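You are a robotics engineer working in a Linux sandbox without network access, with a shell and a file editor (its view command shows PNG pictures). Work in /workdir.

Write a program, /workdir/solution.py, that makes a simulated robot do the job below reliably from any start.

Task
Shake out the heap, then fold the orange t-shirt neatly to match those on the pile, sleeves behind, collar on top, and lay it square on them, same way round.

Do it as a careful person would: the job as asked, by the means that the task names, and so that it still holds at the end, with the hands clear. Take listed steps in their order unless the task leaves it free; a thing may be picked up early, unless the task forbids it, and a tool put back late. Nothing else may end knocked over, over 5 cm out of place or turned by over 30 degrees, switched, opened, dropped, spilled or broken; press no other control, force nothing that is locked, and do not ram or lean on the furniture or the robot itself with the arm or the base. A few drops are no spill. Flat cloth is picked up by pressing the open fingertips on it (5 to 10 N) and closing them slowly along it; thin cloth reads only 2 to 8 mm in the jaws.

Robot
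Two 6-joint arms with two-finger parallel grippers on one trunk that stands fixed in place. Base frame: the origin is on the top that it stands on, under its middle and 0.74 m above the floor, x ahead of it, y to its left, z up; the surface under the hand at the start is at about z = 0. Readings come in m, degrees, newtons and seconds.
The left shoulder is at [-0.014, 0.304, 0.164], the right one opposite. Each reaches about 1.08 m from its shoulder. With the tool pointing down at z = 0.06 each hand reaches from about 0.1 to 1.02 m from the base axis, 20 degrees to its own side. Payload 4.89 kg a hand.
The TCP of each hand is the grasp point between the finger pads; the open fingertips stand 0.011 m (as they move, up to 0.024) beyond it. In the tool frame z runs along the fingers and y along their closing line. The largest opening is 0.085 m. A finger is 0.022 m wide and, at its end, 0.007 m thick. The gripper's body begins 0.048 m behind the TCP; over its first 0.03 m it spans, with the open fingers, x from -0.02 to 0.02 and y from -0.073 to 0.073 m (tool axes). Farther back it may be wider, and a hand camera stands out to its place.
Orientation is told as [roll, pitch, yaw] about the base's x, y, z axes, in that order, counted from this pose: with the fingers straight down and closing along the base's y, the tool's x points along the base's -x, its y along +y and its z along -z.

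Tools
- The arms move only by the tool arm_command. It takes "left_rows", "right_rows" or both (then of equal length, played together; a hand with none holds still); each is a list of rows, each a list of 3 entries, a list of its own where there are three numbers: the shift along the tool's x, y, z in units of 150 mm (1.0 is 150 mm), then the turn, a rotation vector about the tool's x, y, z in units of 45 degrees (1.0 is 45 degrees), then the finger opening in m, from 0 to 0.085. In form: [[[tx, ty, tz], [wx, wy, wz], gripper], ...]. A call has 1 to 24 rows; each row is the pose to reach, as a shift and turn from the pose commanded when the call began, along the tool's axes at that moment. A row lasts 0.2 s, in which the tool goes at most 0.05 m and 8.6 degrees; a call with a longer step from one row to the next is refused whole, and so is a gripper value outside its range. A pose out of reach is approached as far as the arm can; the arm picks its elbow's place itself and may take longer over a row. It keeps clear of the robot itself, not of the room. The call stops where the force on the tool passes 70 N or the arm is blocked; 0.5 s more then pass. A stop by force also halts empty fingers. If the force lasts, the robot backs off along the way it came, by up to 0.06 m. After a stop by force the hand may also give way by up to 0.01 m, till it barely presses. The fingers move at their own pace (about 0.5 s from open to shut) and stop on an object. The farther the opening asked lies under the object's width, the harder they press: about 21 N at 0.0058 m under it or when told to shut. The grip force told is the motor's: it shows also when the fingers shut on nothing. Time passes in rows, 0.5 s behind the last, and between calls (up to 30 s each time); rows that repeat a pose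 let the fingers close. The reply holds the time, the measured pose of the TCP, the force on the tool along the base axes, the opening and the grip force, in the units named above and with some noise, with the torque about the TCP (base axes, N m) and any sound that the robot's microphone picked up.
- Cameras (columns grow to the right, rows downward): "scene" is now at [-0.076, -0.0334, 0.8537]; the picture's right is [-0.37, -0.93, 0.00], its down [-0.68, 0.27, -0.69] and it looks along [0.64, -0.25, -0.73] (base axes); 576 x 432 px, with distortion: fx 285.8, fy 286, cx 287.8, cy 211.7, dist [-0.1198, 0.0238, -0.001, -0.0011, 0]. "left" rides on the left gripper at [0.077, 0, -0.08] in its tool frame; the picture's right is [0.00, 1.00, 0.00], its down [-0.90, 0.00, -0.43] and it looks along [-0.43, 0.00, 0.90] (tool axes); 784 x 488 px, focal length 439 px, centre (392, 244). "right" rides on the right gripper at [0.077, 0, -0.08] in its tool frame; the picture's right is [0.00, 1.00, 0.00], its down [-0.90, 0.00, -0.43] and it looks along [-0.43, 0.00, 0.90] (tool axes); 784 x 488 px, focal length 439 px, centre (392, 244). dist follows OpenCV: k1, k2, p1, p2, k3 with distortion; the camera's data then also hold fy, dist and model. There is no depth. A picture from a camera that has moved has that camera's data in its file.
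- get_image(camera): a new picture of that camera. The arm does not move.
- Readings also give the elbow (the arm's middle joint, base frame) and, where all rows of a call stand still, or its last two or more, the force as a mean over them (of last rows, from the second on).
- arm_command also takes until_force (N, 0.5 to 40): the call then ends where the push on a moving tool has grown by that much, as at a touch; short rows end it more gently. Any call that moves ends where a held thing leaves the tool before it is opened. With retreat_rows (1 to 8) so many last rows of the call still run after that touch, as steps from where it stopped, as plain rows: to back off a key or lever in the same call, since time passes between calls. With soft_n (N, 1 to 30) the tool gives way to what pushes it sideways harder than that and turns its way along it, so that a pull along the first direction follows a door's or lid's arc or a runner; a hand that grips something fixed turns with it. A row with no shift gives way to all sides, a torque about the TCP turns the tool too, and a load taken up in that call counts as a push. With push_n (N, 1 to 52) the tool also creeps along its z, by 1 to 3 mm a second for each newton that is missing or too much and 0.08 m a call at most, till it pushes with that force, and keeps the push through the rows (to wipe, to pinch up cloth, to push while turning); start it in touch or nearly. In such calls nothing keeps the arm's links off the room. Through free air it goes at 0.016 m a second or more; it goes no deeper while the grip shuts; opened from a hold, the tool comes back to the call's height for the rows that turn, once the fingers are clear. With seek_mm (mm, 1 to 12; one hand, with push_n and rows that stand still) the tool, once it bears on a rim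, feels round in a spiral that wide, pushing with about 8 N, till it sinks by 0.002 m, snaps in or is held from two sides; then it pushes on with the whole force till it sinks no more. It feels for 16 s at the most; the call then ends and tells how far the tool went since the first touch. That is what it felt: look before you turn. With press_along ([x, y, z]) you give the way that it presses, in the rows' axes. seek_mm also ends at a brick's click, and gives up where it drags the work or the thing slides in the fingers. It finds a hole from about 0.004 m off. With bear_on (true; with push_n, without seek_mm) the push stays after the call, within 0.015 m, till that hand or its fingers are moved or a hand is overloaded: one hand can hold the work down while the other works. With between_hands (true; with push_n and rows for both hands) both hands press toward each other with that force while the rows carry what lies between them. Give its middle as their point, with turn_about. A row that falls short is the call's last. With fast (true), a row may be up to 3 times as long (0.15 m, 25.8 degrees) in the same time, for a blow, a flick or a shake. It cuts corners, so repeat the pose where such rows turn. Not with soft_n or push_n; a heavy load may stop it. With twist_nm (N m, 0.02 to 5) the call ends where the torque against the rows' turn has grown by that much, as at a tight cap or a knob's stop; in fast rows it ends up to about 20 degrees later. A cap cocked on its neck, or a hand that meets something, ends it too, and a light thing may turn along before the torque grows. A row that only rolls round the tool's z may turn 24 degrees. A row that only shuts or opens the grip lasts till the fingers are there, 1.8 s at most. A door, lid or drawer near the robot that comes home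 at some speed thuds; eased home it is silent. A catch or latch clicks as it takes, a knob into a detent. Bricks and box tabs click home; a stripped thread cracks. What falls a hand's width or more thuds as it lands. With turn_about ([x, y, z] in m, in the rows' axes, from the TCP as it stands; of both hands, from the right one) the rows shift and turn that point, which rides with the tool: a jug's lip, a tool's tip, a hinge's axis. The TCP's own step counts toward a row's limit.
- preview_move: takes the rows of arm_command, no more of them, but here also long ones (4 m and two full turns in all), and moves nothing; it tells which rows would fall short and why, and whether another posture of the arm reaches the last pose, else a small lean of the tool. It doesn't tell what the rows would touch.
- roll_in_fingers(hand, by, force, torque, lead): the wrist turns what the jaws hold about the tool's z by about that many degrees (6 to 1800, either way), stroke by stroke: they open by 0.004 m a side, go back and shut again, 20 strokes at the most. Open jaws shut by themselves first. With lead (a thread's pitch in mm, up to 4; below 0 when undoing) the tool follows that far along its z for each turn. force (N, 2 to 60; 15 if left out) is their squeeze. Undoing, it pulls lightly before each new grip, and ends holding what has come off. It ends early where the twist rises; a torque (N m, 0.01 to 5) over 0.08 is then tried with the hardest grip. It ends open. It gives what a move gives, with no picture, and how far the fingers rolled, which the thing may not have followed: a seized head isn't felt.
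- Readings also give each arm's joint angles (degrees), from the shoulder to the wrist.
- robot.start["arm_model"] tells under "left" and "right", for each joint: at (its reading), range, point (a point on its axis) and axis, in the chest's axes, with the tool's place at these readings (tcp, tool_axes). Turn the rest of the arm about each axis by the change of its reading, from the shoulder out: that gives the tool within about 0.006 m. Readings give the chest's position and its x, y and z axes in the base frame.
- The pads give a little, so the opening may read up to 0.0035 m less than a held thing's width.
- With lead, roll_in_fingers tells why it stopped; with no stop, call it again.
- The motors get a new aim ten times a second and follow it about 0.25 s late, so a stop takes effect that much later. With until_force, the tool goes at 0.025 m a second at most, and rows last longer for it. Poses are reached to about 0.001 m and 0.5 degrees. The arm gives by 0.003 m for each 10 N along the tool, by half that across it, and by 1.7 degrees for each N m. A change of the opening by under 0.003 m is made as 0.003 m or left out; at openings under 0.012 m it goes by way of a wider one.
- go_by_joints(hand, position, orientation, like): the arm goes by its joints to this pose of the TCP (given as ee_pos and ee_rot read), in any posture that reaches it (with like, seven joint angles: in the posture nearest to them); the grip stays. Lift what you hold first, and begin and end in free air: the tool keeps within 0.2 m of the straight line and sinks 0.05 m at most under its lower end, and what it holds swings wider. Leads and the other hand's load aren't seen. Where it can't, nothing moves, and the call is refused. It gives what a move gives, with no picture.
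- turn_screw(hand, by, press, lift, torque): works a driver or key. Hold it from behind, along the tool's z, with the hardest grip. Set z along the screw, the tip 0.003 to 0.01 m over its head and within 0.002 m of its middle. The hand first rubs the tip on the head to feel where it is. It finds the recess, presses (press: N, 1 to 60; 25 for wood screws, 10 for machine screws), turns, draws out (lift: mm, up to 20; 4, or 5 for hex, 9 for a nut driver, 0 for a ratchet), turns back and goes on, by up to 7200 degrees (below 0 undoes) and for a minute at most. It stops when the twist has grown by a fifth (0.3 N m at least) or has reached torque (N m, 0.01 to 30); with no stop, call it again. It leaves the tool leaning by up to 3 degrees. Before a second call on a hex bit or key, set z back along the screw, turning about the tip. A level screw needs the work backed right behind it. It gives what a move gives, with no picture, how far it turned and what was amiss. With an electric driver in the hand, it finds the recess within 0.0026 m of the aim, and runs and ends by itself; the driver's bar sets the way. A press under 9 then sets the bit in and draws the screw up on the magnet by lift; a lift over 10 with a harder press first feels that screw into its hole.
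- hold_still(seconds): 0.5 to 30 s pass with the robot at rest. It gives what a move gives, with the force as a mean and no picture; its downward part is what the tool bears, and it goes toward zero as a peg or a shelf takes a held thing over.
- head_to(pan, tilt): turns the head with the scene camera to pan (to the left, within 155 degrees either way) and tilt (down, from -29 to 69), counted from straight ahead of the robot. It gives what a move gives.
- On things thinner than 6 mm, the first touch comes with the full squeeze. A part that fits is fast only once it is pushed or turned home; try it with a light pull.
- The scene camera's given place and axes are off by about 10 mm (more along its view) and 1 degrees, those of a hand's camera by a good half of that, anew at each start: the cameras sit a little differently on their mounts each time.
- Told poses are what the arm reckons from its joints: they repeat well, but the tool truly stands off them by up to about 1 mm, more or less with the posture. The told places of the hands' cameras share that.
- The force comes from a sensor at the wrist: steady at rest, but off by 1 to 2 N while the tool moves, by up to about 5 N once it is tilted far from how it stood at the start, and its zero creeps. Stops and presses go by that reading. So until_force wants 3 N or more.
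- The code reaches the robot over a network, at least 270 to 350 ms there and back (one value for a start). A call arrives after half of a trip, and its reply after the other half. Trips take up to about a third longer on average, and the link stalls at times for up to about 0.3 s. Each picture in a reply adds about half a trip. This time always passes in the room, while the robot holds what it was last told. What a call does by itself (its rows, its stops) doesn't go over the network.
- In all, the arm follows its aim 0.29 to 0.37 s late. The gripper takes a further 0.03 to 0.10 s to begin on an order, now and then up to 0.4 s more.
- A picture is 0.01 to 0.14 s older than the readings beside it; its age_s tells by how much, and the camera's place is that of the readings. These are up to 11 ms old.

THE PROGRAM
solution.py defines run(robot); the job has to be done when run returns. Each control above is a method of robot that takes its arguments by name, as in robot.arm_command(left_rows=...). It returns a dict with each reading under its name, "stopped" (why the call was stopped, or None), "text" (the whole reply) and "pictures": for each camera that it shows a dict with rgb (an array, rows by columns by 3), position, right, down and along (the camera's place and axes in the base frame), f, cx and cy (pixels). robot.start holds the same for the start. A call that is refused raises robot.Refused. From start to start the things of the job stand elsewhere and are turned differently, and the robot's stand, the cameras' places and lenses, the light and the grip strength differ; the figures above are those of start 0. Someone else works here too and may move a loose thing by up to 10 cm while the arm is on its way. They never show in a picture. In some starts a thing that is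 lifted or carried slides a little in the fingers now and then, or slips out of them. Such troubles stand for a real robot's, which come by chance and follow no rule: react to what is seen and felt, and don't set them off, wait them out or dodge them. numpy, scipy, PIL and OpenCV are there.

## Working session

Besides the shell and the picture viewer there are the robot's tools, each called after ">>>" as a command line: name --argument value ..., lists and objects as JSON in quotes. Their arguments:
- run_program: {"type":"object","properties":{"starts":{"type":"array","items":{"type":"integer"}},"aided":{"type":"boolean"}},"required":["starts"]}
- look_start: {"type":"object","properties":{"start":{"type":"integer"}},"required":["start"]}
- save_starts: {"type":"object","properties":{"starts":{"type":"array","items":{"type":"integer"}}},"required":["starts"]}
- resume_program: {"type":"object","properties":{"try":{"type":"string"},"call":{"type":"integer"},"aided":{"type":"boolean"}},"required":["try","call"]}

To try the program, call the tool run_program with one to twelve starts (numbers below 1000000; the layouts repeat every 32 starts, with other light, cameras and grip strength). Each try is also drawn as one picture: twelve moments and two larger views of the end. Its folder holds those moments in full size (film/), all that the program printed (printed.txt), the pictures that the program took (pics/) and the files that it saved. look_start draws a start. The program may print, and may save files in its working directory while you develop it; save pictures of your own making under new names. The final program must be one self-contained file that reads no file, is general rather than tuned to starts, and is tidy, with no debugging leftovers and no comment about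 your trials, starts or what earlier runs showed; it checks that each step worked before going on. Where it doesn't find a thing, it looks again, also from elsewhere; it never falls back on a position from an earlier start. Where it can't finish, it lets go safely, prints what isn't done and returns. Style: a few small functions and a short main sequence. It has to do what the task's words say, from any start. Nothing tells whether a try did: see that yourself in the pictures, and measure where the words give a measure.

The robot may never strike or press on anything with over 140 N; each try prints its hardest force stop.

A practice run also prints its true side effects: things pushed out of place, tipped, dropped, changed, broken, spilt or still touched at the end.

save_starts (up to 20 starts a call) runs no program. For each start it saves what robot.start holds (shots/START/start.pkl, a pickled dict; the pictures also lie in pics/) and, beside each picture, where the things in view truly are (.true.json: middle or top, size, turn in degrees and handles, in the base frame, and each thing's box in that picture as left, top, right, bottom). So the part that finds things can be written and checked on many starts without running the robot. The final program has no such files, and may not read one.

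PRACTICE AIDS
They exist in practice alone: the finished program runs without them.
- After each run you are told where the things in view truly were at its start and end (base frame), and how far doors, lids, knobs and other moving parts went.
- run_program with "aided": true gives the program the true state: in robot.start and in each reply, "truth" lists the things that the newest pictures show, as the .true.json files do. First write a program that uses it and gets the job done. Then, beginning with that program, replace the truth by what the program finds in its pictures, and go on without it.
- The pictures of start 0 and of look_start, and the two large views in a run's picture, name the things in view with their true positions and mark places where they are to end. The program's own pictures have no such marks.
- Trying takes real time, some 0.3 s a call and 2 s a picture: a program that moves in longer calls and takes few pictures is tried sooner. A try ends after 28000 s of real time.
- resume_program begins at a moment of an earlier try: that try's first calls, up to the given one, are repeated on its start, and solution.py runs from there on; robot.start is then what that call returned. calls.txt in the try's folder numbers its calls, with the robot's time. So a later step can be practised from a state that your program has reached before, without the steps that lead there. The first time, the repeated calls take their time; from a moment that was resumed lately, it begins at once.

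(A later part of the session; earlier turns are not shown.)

```bash
cd /workdir; cat dev/v/b_arm.py dev/v/c_cell.py
```

```text
# ---------------------------------------------------------------- the arms' reach
# A pose is the fingertips' x, y, z, the yaw, and the wrist's lean toward x and y (degrees).

SHOULDER = {"left": np.array([0.06, 0.42, 0.164]), "right": np.array([0.06, -0.42, 0.164])}
MAST = np.array([-0.05, 0.0])
DOWN = np.diag([-1.0, 1.0, -1.0])
TIP = 0.0245
RADII = np.array([0.012, 0.042, 0.033, 0.045, 0.055, 0.055, 0.055, 0.045, 0.045, 0.045, 0.06, 0.065, 0.055, 0.055, 0.07])
PILE_TOP = 0.041


def lean_choices(step, directions):
    ring = unit(np.linspace(0, 2 * np.pi, directions, endpoint=False))
    return np.vstack([[0, 0], *[size * ring for size in np.arange(step, 49, step)]])


ROUGH, FINE = lean_choices(12, 8), lean_choices(4, 16)


def tool_axes(poses):
    flat = np.reshape(poses, (-1, np.shape(poses)[-1]))
    lean = Rotation.from_rotvec(np.c_[-flat[:, 5], flat[:, 4], 0 * flat[:, 4]], degrees=True).as_matrix()
    yaw = Rotation.from_rotvec(flat[:, 3:4] * UP, degrees=True).as_matrix()
    return (lean @ yaw @ DOWN).reshape(*np.shape(poses)[:-1], 3, 3)


def arm_balls(hand, poses):
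    """The middles of balls that cover the arm, and the room that its joints have left."""
    axes, shoulder, side = tool_axes(poses), SHOULDER[hand], 1 if hand == "right" else -1
    tip, z = poses[..., :3], axes[..., 2]
    wrist = tip - (TIP + 0.242) * z
    radius = norm((wrist - shoulder)[..., :2])
    swing = heading(wrist - shoulder) - side * np.arcsin(np.minimum(0.134 / radius, 1))
    across = np.stack([-np.sin(swing), np.cos(swing), 0 * swing], -1)
    link = np.cross(z, across)
    knuckle = wrist - 0.1 * link / norm(link)[..., None]
    forearm = knuckle - side * 0.134 * across
    span = norm(forearm - shoulder)[..., None]
    line, rise = (forearm - shoulder) / span, (span ** 2 + 0.425 ** 2 - 0.392 ** 2) / (2 * span)
    elbow = shoulder + rise * line + np.sqrt(np.maximum(0.425 ** 2 - rise ** 2, 0)) * np.cross(line, across)
    balls = [tip - 0.012 * z, tip - 0.09 * z, tip + axes @ [0.077, 0, -0.11], tip - 0.17 * z, wrist, knuckle]
    balls += [forearm + share * (elbow - forearm) for share in np.linspace(0, 1, 5)]
    balls += [elbow + share * (shoulder - elbow) + side * 0.137 * across for share in np.linspace(0, 1, 4)]
    slack = [0.81 - span[..., 0], span[..., 0] - 0.175, radius - 0.16, 0.002 * (170 - abs(poses[..., 3] - np.degrees(swing)))]
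    own = norm(np.stack(balls[:5], -2) - balls[-1][..., None, :]) - RADII[:5] - 0.095
    return np.stack(balls, -2), np.minimum(np.min(slack, axis=0), own.min(-1))


def arms_gap(left, right):
    return (norm(left[..., None, :] - right[..., None, :, :]) - RADII - RADII[:, None]).min((-1, -2))


def shortfall(margin):
    return 100 * np.maximum(0.008 - margin, 0)


class Room:
    """What is known of the table, the wall with its bins at the table's end, and the pile."""

    def __init__(self):
        self.table = self.pile = self.pile_size = None

    def off_pile(self, points):
        excess = abs(local(self.pile, points)) - self.pile_size / 2
        return norm(np.maximum(excess, 0)) + np.minimum(excess.max(-1), 0)

    def ground(self, point):
        return PILE_TOP if self.off_pile(point) < 0.01 else 0.0

    def free(self, points):
        """How much bare table there is around the points."""
        gaps = [-local(self.table, points).max(-1), self.off_pile(points) - 0.015, norm(points - MAST) - 0.07, points[..., 0] - 0.05]
        return np.min(gaps + [norm(points - SHOULDER[hand][:2]) - 0.1 for hand in HANDS], axis=0)

    def margin(self, hand, poses):
        balls, slack = arm_balls(hand, poses)
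        flat, height = balls[..., :2], balls[..., 2]
        gaps = np.minimum(norm(flat - MAST) - 0.04, norm(flat - SHOULDER[hand][:2] * [1, -1]) - 0.17)
        if self.table is not None:
            wall = (self.table[:2] - flat) @ unit(self.table[2] - np.pi / 2) + 0.01
            gaps = np.minimum(gaps, np.minimum(wall, np.hypot(np.maximum(wall - 0.11, 0), np.maximum(abs(height - 0.46) - 0.1, 0))))
        if self.pile is not None:
            pile = np.hypot(np.maximum(self.off_pile(flat[..., :3, :]), 0), np.maximum(height[..., :3] - PILE_TOP + 0.008, 0))
            gaps[..., :3] = np.minimum(gaps[..., :3], pile)
        return np.minimum(slack, (gaps - RADII).min(-1))

    def settle(self, hand, wished, level=False, leans=FINE):
        """The poses with the least added lean that the arm can take, and their cost. Level ones keep both fingertips as high."""
        poses = np.array(wished, float).reshape(-1, 6)
        costs = shortfall(self.margin(hand, poses))
        level = np.broadcast_to(level, np.shape(wished)[:-1]).ravel()
        tight = np.nonzero(costs)[0]
        for some in np.array_split(tight, len(tight) // 400 + 1) if len(tight) else ():
            tried = np.repeat(poses[some, None], len(leans), 1)
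            along = unit(np.radians(tried[..., 3]))
            tried[..., 4:] += leans[:, :1] * along + ~level[some, None, None] * leans[:, 1:] * along[..., ::-1] * [-1, 1]
            cost = shortfall(self.margin(hand, tried)) + 0.3 * (norm(leans) / 45) ** 2
            poses[some], costs[some] = tried[np.arange(len(some)), cost.argmin(1)], cost.min(1)
        return poses.reshape(np.shape(wished)), costs.reshape(np.shape(wished)[:-1])

    def rate(self, tracks, leans=ROUGH):
        """For each track (key poses of one or two grips, a pinch first): its cost, and each hand's poses for it."""
        count, keys, grips = tracks.shape[:3]
        choices = {}
        for hand, grip, flip in itertools.product(HANDS[2 - grips:], range(grips), (0, 180)):
            wished = tracks[:, :, grip].copy()
            turn = (wished[..., 3] + flip - np.degrees(heading(wished[..., :2] - SHOULDER[hand][:2]))).mean(1)
            wished[..., 3] += flip - 360 * np.round(turn / 360)[:, None]
            poses, costs = self.settle(hand, wished, np.arange(keys) == 0, leans)
            choices[hand, grip, flip] = poses, costs.sum(1), arm_balls(hand, poses)[0]
        if grips == 1:
            options = [(cost, poses[:, None]) for poses, cost, _ in choices.values()]
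        else:
            pairs = [(choices["left", g, a], choices["right", 1 - g, b]) for g, a, b in itertools.product((0, 1), (0, 180), (0, 180))]
            options = [(a[1] + b[1] + shortfall(arms_gap(a[2], b[2])).sum(1), np.stack([a[0], b[0]], 1)) for a, b in pairs]
        costs, poses = (np.array(column) for column in zip(*options))
        return costs.min(0), poses[costs.argmin(0), np.arange(count)]

    def plan(self, tracks, extra=0):
        """The best of these tracks as each hand's key poses."""
        costs, poses = self.rate(tracks, FINE)
        best = (costs + extra).argmin()
        if costs[best] > 8:
            raise Trouble("the arms cannot make that move")
        return dict(zip(HANDS[2 - tracks.shape[2]:], poses[best]))

    def choose(self, footprint, tracks):
        """The frame on the table where this footprint has room and the tracks that go with the frame are easiest."""
        random = np.random.default_rng(0)
        frames = np.c_[place(self.table, random.uniform(-0.8, 0, (40000, 2))), random.uniform(-np.pi, np.pi, 40000)]
        for count in (160, 60):
            cramped = 100 * np.maximum(0.025 - self.free(place(frames, footprint)).min(1), 0)
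            kept = np.argsort(cramped + random.uniform(0, 1, len(frames)))[:count]
            costs = cramped[kept] + sum(self.rate(track)[0] for track in tracks(frames[kept]))
            best = frames[kept][np.argsort(costs)[:4]]
            frames = np.vstack([best, *(best + random.normal(0, [0.025, 0.025, 0.12], (20, 4, 3)))])
        return best[0], costs.min()


def track(frames, spots, twist=90):
    """Poses from frames (track, key) and spots (key, grip: across, along, height, lean across, lean along)."""
    spots = np.array(spots, float)
    frames = np.broadcast_to(frames, (len(frames), len(spots), 3))
    yaw = np.degrees(np.unwrap(frames[..., 2:], axis=1)) + twist
    columns = [place(frames, spots[..., :2]), spots[..., 2:3], yaw[..., None], place(frames * [0, 0, 1], spots[..., 3:])]
    return np.concatenate([np.broadcast_to(c, (len(frames), *spots.shape[:2], c.shape[-1])) for c in columns], -1)


def between(a, b, share=0.5):
    return a + share * np.concatenate([(b - a)[..., :2], wrap(b - a)[..., 2:]], -1)


# ---------------------------------------------------------------- the robot at work

class Moved(Trouble):
    """The shirt is not where it was seen, or the fingers found nothing there."""


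class Cell:
    def __init__(self, robot):
        self.robot, self.state, self.room = robot, robot.start, Room()
        self.grip, self.yaw = dict.fromkeys(HANDS, 0.085), dict.fromkeys(HANDS, 0.0)
        self.cast = self.fix = self.shirt = self.dropped_at = None

    def axes(self, hand):
        return Rotation.from_euler("xyz", self.state[hand + "_ee_rot"], degrees=True).as_matrix() @ DOWN

    def pose(self, hand):
        axes = self.axes(hand)
        turn = np.cross(UP, -axes[:, 2])
        turn *= np.arccos(np.clip(-axes[2, 2], -1, 1)) / max(norm(turn), 1e-9)
        yaw = heading((Rotation.from_rotvec(-turn).as_matrix() @ axes @ DOWN)[:, 0])
        yaw = self.yaw[hand] + np.degrees(wrap(yaw - np.radians(self.yaw[hand])))
        return np.array([*(self.state[hand + "_ee_pos"] + TIP * axes[:, 2]), yaw, *np.degrees([turn[1], -turn[0]])])

    def holds(self, hand):
        return self.state[hand + "_gripper_width"] > 0.0012

    def send(self, paths, **options):
        """One call through these poses, each with its finger opening."""
        rows = {}
        for hand, path in paths.items():
            path, axes = np.array(path), self.axes(hand)
            goals = tool_axes(path)
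            shifts = (path[:, :3] - TIP * goals[:, :, 2] - self.state[hand + "_ee_pos"]) @ axes / 0.15
            turns = Rotation.from_matrix(axes.T @ goals).as_rotvec(degrees=True) / 45
            rows[hand + "_rows"] = [[s.tolist(), t.tolist(), float(g)] for s, t, g in zip(shifts, turns, path[:, 6])]
        self.state = self.robot.arm_command(**rows, **options)
        for hand, path in paths.items():
            self.grip[hand], self.yaw[hand] = path[-1][6], path[len(path) // 2][3]
        if "passed its limit" in (self.state["stopped"] or ""):
            raise Trouble("a hand met something")

    def rows(self, keys):
        """Rows from here through the keys, which give each of their hands a pose, with or without an opening."""
        now = {hand: np.append(self.pose(hand), self.grip[hand]) for hand in keys[0]}
        paths = {hand: [] for hand in now}
        for key in keys:
            goal = {hand: np.append(key[hand], now[hand][6])[:7] for hand in now}
            legs = int(max(norm((goal[h] - now[h])[:3]) / 0.14 + abs(goal[h] - now[h])[3] / 120 for h in now)) + 1
            stops = {hand: np.linspace(now[hand], goal[hand], legs + 1) for hand in now}
            for hand, poses in stops.items():
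                poses[:, 6] = goal[hand][6]
                if legs > 1:
                    poses[1:-1, :6] = self.room.settle(hand, poses[1:-1, :6])[0]
            for leg in range(legs):
                steps = [poses[leg + 1] - poses[leg] for poses in stops.values()]
                count = int(max(max((norm(s[4:6]) + abs(s[3])) / 8, (norm(s[:3]) + TIP * np.radians(norm(s[4:6]))) / 0.047) for s in steps)) + 1
                for hand, poses in stops.items():
                    paths[hand] += list(np.linspace(poses[leg], poses[leg + 1], count + 1)[1:])
            now = goal
        return {hand: np.array(path) for hand, path in paths.items()}

    def move(self, *keys):
        """Goes through the keys, takes up the way again where a call ends early, and tells whether it arrived."""
        paths, setbacks = self.rows(keys), 0
        while setbacks < 3:
            self.send({hand: path[:24] for hand, path in paths.items()})
            off = np.max([norm((path[:24, :6] - self.pose(hand)) * [1, 1, 1, 0.002, 0.002, 0.002]) for hand, path in paths.items()], axis=0)
            done = len(off) if off[-1] < 0.015 else off.argmin() + 1
            setbacks += off[-1] >= 0.015
            rest = [{hand: path[k] for hand, path in paths.items()} for k in range(done, len(paths[next(iter(paths))]))]
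            if not rest:
                return off[-1] < 0.015
            paths = self.rows(rest)
        return False

    def raised(self, poses, by):
        return {hand: self.room.settle(hand, pose[:6] + np.append(by * UP, [0, 0, 0]))[0] for hand, pose in poses.items()}

    # ------------------------------------------------------------ looking

    def picture(self, hand):
        pic = self.robot.get_image(camera=hand)["pictures"][hand]
        return corrected(dict(pic, cast=self.cast[hand]), self.fix[hand]) if self.fix else pic

    def watch_from(self, **poses):
        self.move({hand: np.append(self.room.settle(hand, pose)[0], 0.085) for hand, pose in poses.items()})
        return [self.picture(hand) for hand in poses]

    def overview(self, shift=0.0):
        return self.watch_from(left=[0.42 - shift, -0.02 + shift, 0.47, 90, 0, 10], right=[0.42 - shift, -0.26 + shift, 0.47, -90, 0, -10])

    def survey(self):
        """Calibrates the hand cameras and finds the table and the pile."""
        pics = [self.robot.start["pictures"][hand] for hand in HANDS]
        pics += self.watch_from(left=[0.36, 0.04, 0.33, 0, 0, 0], right=[0.4, -0.26, 0.33, 0, 0, 0])
        pics += self.watch_from(left=[0.36, 0.04, 0.38, -80, 0, 0], right=[0.4, -0.24, 0.38, -135, 0, 0])
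        pics += self.overview()
        self.cast = {hand: colour_cast(pics[k::2]) for k, hand in enumerate(HANDS)}
        shots = [(hand, dict(pic, cast=self.cast[hand])) for hand, pic in zip(HANDS * 4, pics)]
        self.fix = calibrate(shots)
        pics = [corrected(pic, self.fix[hand]) for hand, pic in shots]
        cloth, wood, _, seen = from_above(pics[-2:], 0.0)
        self.room.table = find_table(cloth, wood, seen)
        for shift in (0.08, 0.16, 0.0):
            cloth, _, white, _ = from_above(pics, PILE_TOP)
            shapes = [Shape(mask, white) for mask in parts(cloth, 0.02)]
            for shape in sorted(shapes, key=lambda s: abs(s.area - 0.055) + 0.1 * (s.emblem is None))[:2]:
                if self.measure_pile(shape.centre):
                    return
            pics = self.overview(shift)
        raise Trouble("the pile is not in view")

    def look_down(self, point, height):
        """The cloth at this point as the left camera sees it from straight above."""
        self.move({"right": self.room.settle("right", [0.45, -0.3, 0.42, -90, 0, -10])[0]})
        for yaw in (-45, 0):
            ahead = unit(np.radians(yaw))
            cloth, _, white, _ = from_above(self.watch_from(left=[*(point + 0.02 * ahead), 0.36, yaw, *(12 * ahead)]), height)
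            masks = parts(cloth & (norm(GRID - point) < 0.3))
            if masks:
                return Shape(min(masks, key=lambda mask: norm(GRID[mask] - point).mean()), white)
        return None

    def measure_pile(self, near):
        shape = self.look_down(near, PILE_TOP - 0.01)
        if shape is None or shape.emblem is None:
            return False
        frame, size = shape.rectangle(heading(shape.emblem - shape.centre))
        if abs(size - [2 * FOLD, LENGTH / 2]).max() > 0.035 or shape.area < 0.85 * size.prod():
            return False
        self.room.pile, self.room.pile_size = frame, size
        return True

    def look(self):
        """The shirt as it lies now."""
        for shift in (0.0, 0.0, 0.1):
            cloth, wood, white, _ = from_above(self.overview(shift), 0.006)
            off_pile = self.room.off_pile(GRID)
            if wood[off_pile < -0.015].mean() > 0.08 and self.measure_pile(self.room.pile[:2]):
                continue
            cloth &= local(self.room.table, GRID).max(-1) < 0.04
            masks = parts(cloth & (off_pile > 0.02), 0.012) or parts(cloth)
            if masks:
                self.shirt = Shape(masks[0], white)
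                return self.shirt
        raise Trouble("the shirt is not in view")

    # ------------------------------------------------------------ handling cloth

    def aim(self, poses):
        """Hovers over the poses and shifts them by as much as the cloth's edge is seen to be off from there."""
        hover = self.raised(poses, 0.13)
        if "left" not in poses:
            self.move({"left": self.room.settle("left", [0.35, 0.3, 0.35, 0, 0, 0])[0]})
        if not self.move({hand: np.append(pose, 0.085) for hand, pose in hover.items()}):
            raise Trouble("the hands did not get over the shirt")
        for hand, pose in poses.items():
            cloth, _, _, seen = from_above([self.picture(hand)], pose[2] + 0.003)
            near = seen & (norm(GRID - pose[:2]) < 0.05) & (self.room.off_pile(GRID) > 0.015)
            if near.sum() > 400:
                shifts = np.stack(np.meshgrid(*[np.arange(-0.04, 0.041, 0.004)] * 2), -1).reshape(-1, 2)
                wrong = ((sample(self.shirt.field, GRID[near] - shifts[:, None]) > 0) != cloth[near]).mean(1)
                best = (wrong + 2 * norm(shifts)).argmin()
                if wrong[best] > 0.2 or norm(shifts[best]) > 0.03:
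                    raise Moved("the shirt has been moved")
                pose[:2] += shifts[best]

    def pinch(self, poses, opening):
        """Presses the open fingertips on the cloth and closes them along it."""
        self.aim(poses)
        missing = dict(poses)
        for attempt in range(3):
            above = {hand: np.append(pose, opening) for hand, pose in self.raised(missing, 0.04).items()}
            self.move(above, {hand: pose + [0, 0, 0.011 * np.sin(np.radians(norm(pose[4:]))), 0, 0, 0] for hand, pose in missing.items()})
            self.send({hand: [[*self.pose(hand), opening], [*self.pose(hand), 0]] for hand in missing}, push_n=7)
            missing = {hand: pose.copy() for hand, pose in missing.items() if not self.holds(hand)}
            if not missing:
                return
            for pose in missing.values():
                pose[:2] = self.shirt.inset(pose[:2], self.shirt.depth(pose[None, :2])[0] + 0.008)
        self.release(poses)
        raise Moved("the fingers found no cloth")

    def release(self, hands, sweep=(0, 0)):
        """Opens the fingers, brushes the cloth's edge flat with them if asked, and draws them back."""
        poses = {hand: self.pose(hand) for hand in hands}
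        swept = {hand: pose + [*sweep, 0, 0, 0, 0] for hand, pose in poses.items()}
        back = {hand: pose - [*(0.03 * tool_axes(pose)[:, 2]), 0, 0, 0] for hand, pose in swept.items()}
        self.send({hand: [[*pose, 0.03]] for hand, pose in poses.items()})
        self.move(swept, self.raised(back, 0), self.raised(back, 0.1))
        self.dropped_at = np.mean([pose[:2] for pose in poses.values()], axis=0)

    def follow(self, plan, first, last=None):
        keys = [dict(zip(plan, poses)) for poses in zip(*plan.values())]
        self.move(*keys[first:last])

    def shake(self, hands, depth):
        drops = np.array([depth, 0, depth, 0, 0])[:, None] * [0, 0, 1, 0, 0, 0, 0]
        self.send({hand: np.append(self.pose(hand), 0) - drops for hand in hands}, fast=True)

    def stretch(self, plan, key, limit):
        """Draws the hands apart till the cloth is taut, and widens the rest of the plan to match."""
        now = {hand: self.pose(hand) for hand in HANDS}
        line = now["left"][:2] - now["right"][:2]
        if limit > norm(line) + 0.01:
            step = (limit / norm(line) - 1) * line / 2
            self.send(self.rows([{hand: now[hand] + [*(sign * step), 0, 0, 0, 0] for hand, sign in zip(HANDS, (1, -1))}]), until_force=3)
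        span = norm((self.pose("left") - self.pose("right"))[:2]) - (0.02 if self.state["stopped"] else 0)
        middle, lines = (plan["left"] + plan["right"])[key:, :2] / 2, (plan["left"] - plan["right"])[key:, :2]
        for hand, sign in zip(HANDS, (1, -1)):
            plan[hand][key:, :2] = middle + sign * span / 2 * lines / norm(lines)[:, None]
            plan[hand][key:] = self.room.settle(hand, plan[hand][key:])[0]
        self.follow(plan, key, key + 1)


def first(plan):
    return {hand: poses[0] for hand, poses in plan.items()}
```

```bash
cd /workdir; cat dev/v/d_task.py dev/v/y_var.py dev/v/z_dev.py; cat dev/fake.py; cat /tmp/dry.py; cat dev/tops.py
```

```text
# ---------------------------------------------------------------- hanging the shirt up and laying it down

HANG = 3


def line_frame(a, b):
    """The frame between two grips, with b on its right."""
    return np.array([*(a + b) / 2, heading(b - a) + np.pi / 2])


def hang_tracks(start, span, ends, end_span, height, way=1, lean=0):
    """Tracks that lift cloth from the start frame till it hangs and draw it down onto the table, to the end frames."""
    ends = ends + [0, 0, np.pi * (way < 0)]
    run = height - 0.02
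    hang = ends - np.pad(way * run * unit(ends[:, 2]), ((0, 0), (0, 1)))
    start = np.broadcast_to(start, ends.shape)
    frames = np.stack([start, between(start, hang, 0.2), between(start, hang, 0.6), hang, between(hang, ends), ends], 1)
    keys = zip([span] * 3 + [end_span] * 3, [0.002, 0.35 * height, 0.85 * height, height, height / 2, 0.014], [0, 0, 0, 0, lean / 2, lean])
    return track(frames, [[(sign * width / 2, 0, z, 0, way * tilt) for sign in ((-1, 1) if span else (0,))] for width, z, tilt in keys])


def pinch_track(frames, a, b):
    a, b = np.array(a), np.array(b)
    return track(frames[:, None], [[(*a, 0.002, 0, 0), (*b, 0.002, 0, 0)]], np.degrees(heading(b - a)) - 90)


def dangle(cell, shirt):
    """Lifts the shirt by one place, shakes it, and draws it out on the table so that its lowest part lies last."""
    ends = shirt.ends()
    compact = norm(ends[1] - ends[0]) < 0.3 or cell.room.ground(shirt.centre)
    if compact:
        starts = [np.append(shirt.inset(shirt.centre, 0.03), angle) for angle in (0, np.pi / 2)]
    else:
        ends = sorted(ends, key=lambda end: 0 if cell.dropped_at is None else -norm(end - cell.dropped_at))
        starts = [np.append(shirt.inset(end, 0.012), heading(shirt.centre - end) + turn) for turn in (np.pi / 2, 0) for end in ends]
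    rope = [(-0.07, 0.02), (0.07, 0.02), (-0.09, -0.3), (0.09, -0.3), (-0.06, -0.55), (0.06, -0.55)]
    goal, _ = cell.room.choose(rope, lambda frames: [hang_tracks(starts[0], 0, frames, 0, 0.66)[:, [0, 3, 4, 5]], pinch_track(frames, (0, 0), (0, -0.5))])
    plan = cell.room.plan(np.vstack([hang_tracks(start, 0, goal[None], 0, 0.66) for start in starts]), np.array([0, 3, 1, 4])[:len(starts)])
    plan["right"][0, 2] += cell.room.ground(plan["right"][0, :2])
    (take_from_top if compact else Cell.pinch)(cell, first(plan), 0.04)
    cell.follow(plan, 1, HANG + 1)
    cell.shake(plan, 0.12)
    cell.follow(plan, HANG + 1)
    cell.release(plan)


def take_from_top(cell, poses, opening):
    """Grips a heap no deeper than it takes to get hold of it."""
    pose = poses["right"]
    cell.aim(poses)
    for height in np.arange(0.075, pose[2] + 0.012, -0.022):
        spot = cell.room.settle("right", [*pose[:2], height, *pose[3:]])[0]
        cell.move({"right": [*spot, opening]})
        cell.send({"right": [[*spot, 0]]})
        if cell.holds("right"):
            return
        cell.send({"right": [[*spot, opening]]})
    cell.pinch(poses, opening)


def spread(cell, grips, reach, height, footprint, ways, then=()):
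    """Takes the shirt by two places, stretches and shakes it, and draws it down flat."""
    start, span = line_frame(*grips), norm(grips[1] - grips[0])
    options = []
    for way in ways:
        def tracks(frames):
            later = [pinch_track(frames, *mirror(then, way))] if len(then) else []
            return [hang_tracks(start, span, frames, max(reach, span), height, way)] + later
        goal, cost = cell.room.choose(mirror(footprint, way), tracks)
        options.append((cost, tracks(goal[None])[0]))
    plan = cell.room.plan(min(options, key=lambda option: option[0])[1])
    cell.pinch(first(plan), 0.04)
    slack = {hand: poses.copy() for hand, poses in plan.items()}
    line = (plan["left"] - plan["right"])[HANG, :2]
    for hand, sign in zip(HANDS, (1, -1)):
        slack[hand][HANG, :2] -= sign * (1 - span / norm(line)) * line / 2
    cell.follow(slack, 1, HANG + 1)
    cell.stretch(plan, HANG, reach)
    cell.shake(plan, 0.1)
    cell.follow(plan, HANG + 1)
    cell.release(plan)


def spread_by_ends(cell, shirt):
    ends = shirt.ends()
    if norm(ends[1] - ends[0]) < 0.4:
        return dangle(cell, shirt)
    footprint = [(-0.29, 0), (0.29, 0), (-0.22, -0.2), (0.22, -0.2), (-0.12, -0.35), (0.12, -0.35)]
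    spread(cell, [shirt.inset(end, 0.012) for end in ends], 0.58, 0.42, footprint, (1, -1))


def spread_by_lobe(cell, shirt):
    """Takes the tip that lies farthest from the shape's long axis, and the nearer end."""
    ends = shirt.ends()
    depths = abs(local(line_frame(*ends), shirt.hull)[:, 1])
    tip = shirt.hull[depths.argmax()]
    if depths.max() < 0.15:
        return dangle(cell, shirt)
    footprint = [(-0.22, 0), (0.22, 0), (-0.24, -0.2), (0.24, -0.2), (-0.24, -0.45), (0.24, -0.45)]
    spread(cell, [shirt.inset(point, 0.012) for point in (tip, ends[norm(ends - tip).argmin()])], 0.42, 0.5, footprint, (1, -1))


def spread_by_side(cell, shirt, side, frame):
    """Takes the cuff and the hem's corner of one side and lays the shirt down with its print up."""
    grips = np.array([shirt.inset(point, 0.012) for point in place(frame, mirror([CUFF, HEM], side))])[::side]
    held = line_frame(CUFF, HEM)
    footprint = mirror(local(held, [(0.28, 0.38), (0.182, 0), (0.058, 0.498), (-0.14, 0.465), (-0.182, 0.3), (-0.182, 0)]), side)
    then = mirror(local(held, [(FOLD, 0.463), (FOLD, 0.014)]), side)
    spread(cell, grips, norm(CUFF - HEM) + 0.03, 0.5, footprint, [1 if print_up(shirt, frame) else -1], then)


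def print_up(shirt, frame):
    return shirt.emblem is not None and norm(local(frame, shirt.emblem) - EMBLEM) < 0.04


def shake_out(cell):
    """Works on the shirt till it lies open with its print up; gives its sides that lie smooth."""
    moves, side_holds = itertools.cycle([dangle, dangle, spread_by_ends, spread_by_lobe]), 0
    for _ in range(18):
        shirt = cell.look()
        sides = find_sides(shirt)
        smooth = [(side, frame) for share, side, frame in sides if share > 0.9 and print_up(shirt, frame) and shirt.area > 0.165]
        if smooth:
            return smooth
        try:
            side_holds = side_holds + 1 if sides[0][0] > 0.6 and side_holds < 3 else 0
            if side_holds:
                spread_by_side(cell, shirt, *sides[0][1:])
            else:
                next(moves)(cell, shirt)
        except Trouble as trouble:
            print("trying again:", trouble)
            let_go(cell)
    raise Trouble("the shirt does not come to lie open")


# ---------------------------------------------------------------- folding

def side_tracks(frames, side, crease=FOLD - 0.005):
    arcs = [[(side * (crease + (a - crease) * np.cos(s)), b, 0.014 + 0.85 * (a - crease) * np.sin(s), -side * 40 * max(2 * s / np.pi - 1, 0), 0)
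             for a, b in (CUFF, HEM)] for s in np.radians(np.arange(0, 181, 30))]
    tracks = track(frames[:, None], arcs, 0)
    tracks[:, 0, :, 2] = 0.002
    return tracks


def cross_tracks(frames, grips=((-0.087, 0.472), (0.087, 0.472))):
    arc = [(1, 0.004, 0), (0.93, 0.07, 0), (0.76, 0.15, 0), (0.5, 0.2, 0.3), (0.27, 0.14, 0.7), (0.12, 0.06, 1), (0.02, 0.024, 1)]
    return track(frames[:, None], [[(a, share * b, z, 12 * np.sign(a), -V["lean"] * tilt) for a, b in grips] for share, z, tilt in arc], V["twist"])


def pile_tracks(frames, pile, size=(2 * FOLD, LENGTH / 2)):
    half, edge, H = size[0] / 2 - 0.022, size[1] / 2 - 0.016, V["H"]
    pile = np.broadcast_to(pile, frames.shape)
    keys = [(frames, edge, 0.008, 0), (frames, edge - 0.05, 0.11, 0), (between(frames, pile), edge - 0.16, H, 0),
            (pile, -0.15, H, 0), (pile, 0.03, 0.13, 25), (pile, edge, PILE_TOP + 0.02, 30)]
    spots = [[(sign * half, along, z, 12 * sign, tilt) for sign in (-1, 1)] for _, along, z, tilt in keys]
    return track(np.stack([key[0] for key in keys], 1), spots)


def turn_over(cell, sides):
    """Lifts the shirt along one fold line and lays it on its front, with that side folded onto its back."""
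    options = []
    for side, frame in sides:
        grips = place(frame, mirror([(FOLD, 0.463), (FOLD, 0.014)], side))[::side]
        start, span = line_frame(*grips), norm(grips[1] - grips[0])

        def tracks(frames):
            ends = np.c_[place(frames, [(-side * FOLD, 0.2385)])[:, 0], frames[:, 2] + side * np.pi / 2]
            packets = np.c_[place(frames, [(0, LENGTH / 4)])[:, 0], frames[:, 2]]
            return [hang_tracks(start, span, ends, span + 0.006, 0.42, -1), side_tracks(frames, side)[:, ::3],
                    cross_tracks(frames)[:, ::3], pile_tracks(packets, cell.room.pile)[:, :3]]
        outline = np.vstack([mirror(OPEN_SIDE, side), mirror(FOLDED_SIDE, -side)])
        goal, cost = cell.room.choose(outline[::4], tracks)
        options.append((cost, side, goal, outline, tracks(goal[None])[0]))
    _, side, goal, outline, way = min(options, key=lambda option: option[0])
    plan = cell.room.plan(way)
    cell.pinch(first(plan), 0.04)
    cell.follow(plan, 1, HANG + 1)
    cell.shake(plan, 0.04)
    cell.follow(plan, HANG + 1)
    cell.release(plan)
    return side, check(cell, outline, goal, "the shirt did not come down flat")


def check(cell, outline, frame, complaint):
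    shirt = cell.look()
    frame, share = shirt.fit(outline, frame)
    if share < 0.75 or shirt.emblem is not None:
        raise Trouble(complaint)
    return frame


def fold_side(cell, side, frame):
    plan = cell.room.plan(side_tracks(frame[None], side))
    cell.pinch(first(plan), 0.04)
    cell.follow(plan, 1)
    cell.release(plan, -side * V["sweep"] * unit(frame[2] - np.pi / 2))
    return check(cell, np.vstack([FOLDED_SIDE, mirror(FOLDED_SIDE, -1)]), frame, "the sides are not folded straight")


def fold_across(cell, frame):
    """Folds the collar's end over onto the hem; gives the packet's frame, headed to the fold, and its size."""
    spots = local(frame, cell.shirt.points)
    grips = []
    for edge, sign in zip(np.percentile(spots[abs(spots[:, 1] - 0.44) < 0.015, 0], [1, 99]), (1, -1)):
        across = edge + sign * V["in_a"]
        grips.append((across, spots[abs(spots[:, 0] - across) < 0.005, 1].max() - V["in_b"]))
    plan = cell.room.plan(cross_tracks(frame[None], grips))
    cell.pinch(first(plan), V["w"])
    cell.follow(plan, 1)
    cell.release(plan, -V["sweep"] * unit(frame[2]))
    return check_packet(cell.look(), frame[2])


def check_packet(shirt, near):
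    frame, size = shirt.rectangle(near)
    if shirt.emblem is None or abs(local(frame, shirt.emblem)[0]) > 0.03:
        raise Trouble("the shirt's front is not on top")
    if abs(size - [2 * FOLD, LENGTH / 2]).max() > 0.04 or shirt.area < 0.8 * size.prod():
        raise Trouble("the folded shirt is not square")
    return frame, size


def lay_on_pile(cell, frame, size):
    cell.measure_pile(cell.room.pile[:2])
    plan = cell.room.plan(pile_tracks(frame[None], cell.room.pile, size))
    cell.pinch(first(plan), 0.045)
    cell.follow(plan, 1)
    cell.release(plan)
    stack = cell.look_down(cell.room.pile[:2], PILE_TOP + 0.005)


def let_go(cell):
    if min(cell.grip.values()) < 0.02:
        cell.release([hand for hand in HANDS if cell.grip[hand] < 0.02])


def run(robot):
    cell = Cell(robot)
    cell.survey()
    try:
        side, frame = turn_over(cell, shake_out(cell))
        frame = fold_side(cell, side, frame)
        lay_on_pile(cell, *fold_across(cell, frame))
    except Trouble as trouble:
        print("not done:", trouble)
        let_go(cell)


import os
try: _n = int(os.getcwd().split('start')[-1].split('_')[0])
except ValueError: _n = 0
_C = [dict(lean=0, twist=90, sweep=.03, in_a=.02, in_b=.014, w=.04), dict(lean=30, twist=90, sweep=0, in_a=.02, in_b=.014, w=.04), dict(lean=20, twist=0, sweep=.03, in_a=.014, in_b=.025, w=.04)]
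V = dict(_C[_n % 3], H=[.19, .22, .25][_n // 3 % 3])


# ======== development hooks
import os, time, pickle, traceback
from PIL import Image
np.set_printoptions(suppress=True, precision=3, linewidth=250)
try: START = int(os.getcwd().split('start')[-1].split('_')[0])
except ValueError: START = 0
T0 = time.time(); CELLS = []; COUNT = [0]; PICS = []
def log(*a):
    t = CELLS[0].state['time'] if CELLS else 0
    with open('log.txt', 'a') as f: f.write(f'[{time.time()-T0:5.0f} {t:5.0f}] ' + ' '.join(map(str, a)) + '\n')
def hands(c): return ' '.join(f"{h[0]}{c.pose(h)[:3].round(3)}{c.pose(h)[3:].round(0)} F{c.state[h+'_contact_force']} w{c.state[h+'_gripper_width']}" for h in HANDS)
def short(r):
    if isinstance(r, (tuple, list)): return '(' + ', '.join(short(x) for x in r) + ')'
    if isinstance(r, Shape): return f'Shape(area {r.area:.3f} c {r.centre} emb {r.emblem})'
    if isinstance(r, (float, np.floating)): return f'{r:.3f}'
    if isinstance(r, dict): return '{' + ' '.join(f'{k[0]}:{v[0].round(2)}..{v[-1].round(2)}' for k, v in r.items()) + '}'
    return str(r)[:80]
def hook(owner, name, before=False, state=False):
    f = owner[name] if isinstance(owner, dict) else getattr(owner, name)
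    def g(*a, **k):
        if before: log('>>', name)
        try: r = f(*a, **k)
        except Trouble as e: log('!!', name, e); raise
        if r is not None or state: log(name, short(r) if r is not None else '', hands(CELLS[0]) if state else '')
        return r
    owner.__setitem__(name, g) if isinstance(owner, dict) else setattr(owner, name, g)
def rgb_top(pics, height):
    best = np.zeros(GRID.shape[:2]); out = np.zeros((*best.shape, 3), 'u1')
    for pic in pics:
        rays = np.dstack([GRID, np.full(best.shape, height)]) - pic['position']; d = np.maximum(rays @ pic['along'], 1e-3)
        u, v = ((pic[c] + pic['f'] * (rays @ pic[x]) / d).astype('f4') for c, x in (('cx', 'right'), ('cy', 'down')))
        w = cv2.remap(colours(pic)[3].astype('f4'), u, v, 1) / (1 + norm(rays[..., :2]))
        out[w > best] = cv2.remap(pic['rgb'], u, v, 1)[w > best]; best = np.maximum(best, w)
    return out
_fa = from_above
def from_above(pics, height):
    PICS[:] = [pics, height]; return _fa(pics, height)
def snap(tag, shape):
    c = CELLS[0]; COUNT[0] += 1; im = rgb_top(*PICS); px = lambda p: np.round((np.asarray(p) - CORNER) / CELL).astype('i4')
    if c.room.pile is not None: cv2.polylines(im, [px(place(c.room.pile, c.room.pile_size / 2 * np.array([[1, 1], [1, -1], [-1, -1], [-1, 1]])))], True, (0, 0, 255))
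    cv2.polylines(im, [px(place(c.room.table, [(-1, 0), (0, 0), (0, -.8)]))], False, (0, 0, 255))
    Image.fromarray(np.ascontiguousarray(np.swapaxes(im, 0, 1)[::-1, ::-1][50:])).save(f'top{COUNT[0]:02d}_{tag}.png')
    if shape is not None: np.savez_compressed(f'shape{COUNT[0]:02d}.npz', mask=shape.field > 0, emblem=np.array([] if shape.emblem is None else shape.emblem), table=c.room.table, pile=np.array([]) if c.room.pile is None else c.room.pile)
    log('picture', COUNT[0], tag)
_look, _down, _init, _send, _pic = Cell.look, Cell.look_down, Cell.__init__, Cell.send, Cell.picture
def look(c): s = _look(c); snap('look', s); return s
def look_down(c, *a): s = _down(c, *a); snap('down', s); return s
def init(c, r): _init(c, r); CELLS[:] = [c]
def send(c, paths, **k):
    try: _send(c, paths, **k)
    finally:
        odd = [l[:260] for l in c.state['text'].split('\n') if 'reach' in l or 'sound' in l or 'heard' in l]
        if c.state['stopped'] or odd: log('  call:', (c.state['stopped'] or '')[:200], *odd, hands(c))
Cell.look, Cell.look_down, Cell.__init__, Cell.send = look, look_down, init, send
_aim = Cell.aim
def aim(c, poses):
    old = {h: p[:2].copy() for h, p in poses.items()}; _aim(c, poses); log('aim', *[poses[h][:2] - old[h] for h in poses])
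Cell.aim = aim
_rel = Cell.release
def release(c, *a): log('release', hands(c)); _rel(c, *a)
Cell.release = release
for n in ('pinch', 'stretch'): hook(Cell, n, state=True)
for n in ('look', 'look_down'): hook(Cell, n)
for n in ('fit', 'rectangle'): hook(Shape, n)
for n in ('plan', 'choose'): hook(Room, n)
for n in ('find_table',): hook(globals(), n)
hook(globals(), 'take_from_top', state=True)
for n in ('dangle', 'spread_by_ends', 'spread_by_lobe', 'spread_by_side', 'turn_over', 'fold_side', 'fold_across', 'lay_on_pile'): hook(globals(), n, True)
_run = run
def run(robot):
    try: _run(robot)
    except Exception: log(traceback.format_exc()); raise
    log('end')
"""Kinematic stand-in for dry runs: checks row limits and follows the rows exactly."""
import pickle, json, numpy as np
from scipy.spatial.transform import Rotation as Rot
D=np.diag([-1.,1,-1])
class Fake:
    class Refused(Exception): pass
    def __init__(s,n):
        s.start=pickle.load(open(f'/workdir/shots/{n}/start.pkl','rb')); s.start['truth']=json.load(open(f'/workdir/shots/{n}/pics/000_scene.true.json'))['things']; s.r=dict(s.start); s.trace=[]
    def get_image(s,camera): return dict(s.r,pictures=s.start['pictures'])
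    def hold_still(s,seconds): return dict(s.r)
    def arm_command(s,fast=False,**k):
        r=dict(s.r)
        for h in('left','right'):
            rows=k.get(h+'_rows')
            if not rows: continue
            assert len(rows)<=24
            R=Rot.from_euler('xyz',r[h+'_ee_rot'],degrees=True).as_matrix()@D; p0,q0=np.zeros(3),Rot.identity()
            for t,w,g in rows:
                p=np.array(t)*.15; q=Rot.from_rotvec(np.array(w)*45,degrees=True); f=3 if fast else 1
                assert np.linalg.norm(p-p0)<=.05*f and np.degrees((q0.inv()*q).magnitude())<=8.6*f and 0<=g<=.085,(p-p0,np.degrees((q0.inv()*q).magnitude()),g)
                p0,q0=p,q
            r[h+'_ee_pos']=list(r[h+'_ee_pos']+R@p); r[h+'_ee_rot']=list(Rot.from_matrix(R@q.as_matrix()@D).as_euler('xyz',degrees=True)); r[h+'_gripper_width']=max(g,.003)
            n=len(rows)
        r['time']+=n*.2+.8; s.r=r; return r
import sys,os; sys.path[:0]=['/workdir','/workdir/dev']
import solution as S, numpy as np
from fake import Fake
for n in map(int,sys.argv[1:]):
    os.makedirs(f'/tmp/dry/x_start{n}',exist_ok=True); os.chdir(f'/tmp/dry/x_start{n}'); S.run(Fake(n))
import sys, glob, numpy as np, cv2
sys.path.insert(0,'/workdir/dev')
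from PIL import Image
from dbg import sheet, label
# usage: tops.py scale cols files...
sc,cols=float(sys.argv[1]),int(sys.argv[2]); ims=[]
for f in sys.argv[3:]:
    im=np.array(Image.open(f).convert('RGB'))[40:480,140:680].copy()
    ims.append(label(im,f.split('start')[1].split('/')[0]+' '+f.split('/')[-1][3:-4],.8))
sheet(ims,cols,sc)
```

```bash
cd /workdir; ls runs; ls runs/006_start4 runs/006_start4/pics | head -80; cat runs/006_start4/pics/000_left.json 2>/dev/null; cat dev/dbg.py; ls shots/0 shots/0/pics; cat shots/0/pics/000_scene.true.json
```

```text
002_start1
004_start0
005_start10
005_start12
005_start15
005_start19
005_start4
005_start6
005_start7
005_start8
006_start10
006_start11
006_start12
006_start13
006_start19
006_start20
006_start23
006_start27
006_start4
006_start6
006_start7
006_start8
runs/006_start4:
calls.txt
film
film.png
fix.json
pics
printed.txt
solution.py
top01_start.png
top02_flip.png
top03_side.png
top04_cross.png
top05_end.png

runs/006_start4/pics:
000_left.json
000_left.png
000_right.json
000_right.png
000_scene.json
000_scene.png
002_left.json
002_left.png
003_right.json
003_right.png
006_left.json
006_left.png
007_right.json
007_right.png
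010_left.json
010_left.png
011_right.json
011_right.png
012_scene.json
012_scene.png
018_left.json
018_left.png
019_right.json
019_right.png
023_scene.json
023_scene.png
030_left.json
030_left.png
031_right.json
031_right.png
032_scene.json
032_scene.png
043_left.json
043_left.png
044_right.json
044_right.png
045_scene.json
045_scene.png
058_left.json
058_left.png
059_right.json
059_right.png
060_scene.json
060_scene.png
068_scene.json
068_scene.png
074_left.json
074_left.png
075_right.json
075_right.png
076_scene.json
076_scene.png
078_left.json
078_left.png
{"position": [0.4746, -0.1025, 0.3341], "right": [-0.0017, 1.0, -0.0005], "down": [0.9035, 0.0018, 0.4286], "along": [0.4286, 0.0002, -0.9035], "f": 438.7, "cx": 392.0, "cy": 244.0, "age_s": 0.046}import numpy as np, cv2, json
from PIL import Image
from geo import loadpic
def show(im): return np.ascontiguousarray(np.swapaxes(im,0,1)[::-1,::-1])
def sheet(ims,cols,scale=1,out='/tmp/m.jpg'):
    h=max(i.shape[0] for i in ims); w=max(i.shape[1] for i in ims)
    ims=[np.pad(i,((0,h-i.shape[0]),(0,w-i.shape[1]),(0,0))) for i in ims]
    ims=ims+[ims[0]*0]*(-len(ims)%cols)
    a=np.vstack([np.hstack(ims[i:i+cols]) for i in range(0,len(ims),cols)])
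    Image.fromarray(cv2.resize(a,None,fx=scale,fy=scale,interpolation=cv2.INTER_AREA)).save(out,quality=88)
def label(im,t,s=1.0): cv2.putText(im,str(t),(5,int(28*s)),0,s,(0,0,0),5); cv2.putText(im,str(t),(5,int(28*s)),0,s,(255,255,0),2); return im
shots/0:
pics
start.pkl

shots/0/pics:
000_left.json
000_left.png
000_left.true.json
000_right.json
000_right.png
000_right.true.json
000_scene.json
000_scene.png
000_scene.true.json
{"time_s": 0.0, "things": [{"name": "orange t-shirt", "centre": [0.45, -0.391, 0.002], "corners": [[0.762, -0.449, 0.003], [0.557, -0.109, 0.003], [0.165, -0.494, 0.003], [0.502, -0.705, 0.002]], "top_z": 0.008, "own_corners": [[0.502, -0.705, 0.002], [0.762, -0.449, 0.003], [0.557, -0.109, 0.003], [0.165, -0.494, 0.003]], "lies_open": 1.0, "neck": [0.293, -0.232, 0.002], "box": [246, 190, 358, 312]}, {"name": "folded orange t-shirt", "centre": [0.253, 0.147, 0.031], "size": [0.215, 0.244, 0.021], "yaw": 135.0, "tilt": 0, "foot_top_z": [0.021, 0.041], "box": [134, 308, 240, 406]}, {"name": "folded orange t-shirt", "centre": [0.249, 0.139, 0.01], "size": [0.215, 0.244, 0.021], "yaw": 132.0, "tilt": 0, "foot_top_z": [-0.002, 0.022], "box": [184, 311, 245, 407]}]}
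```

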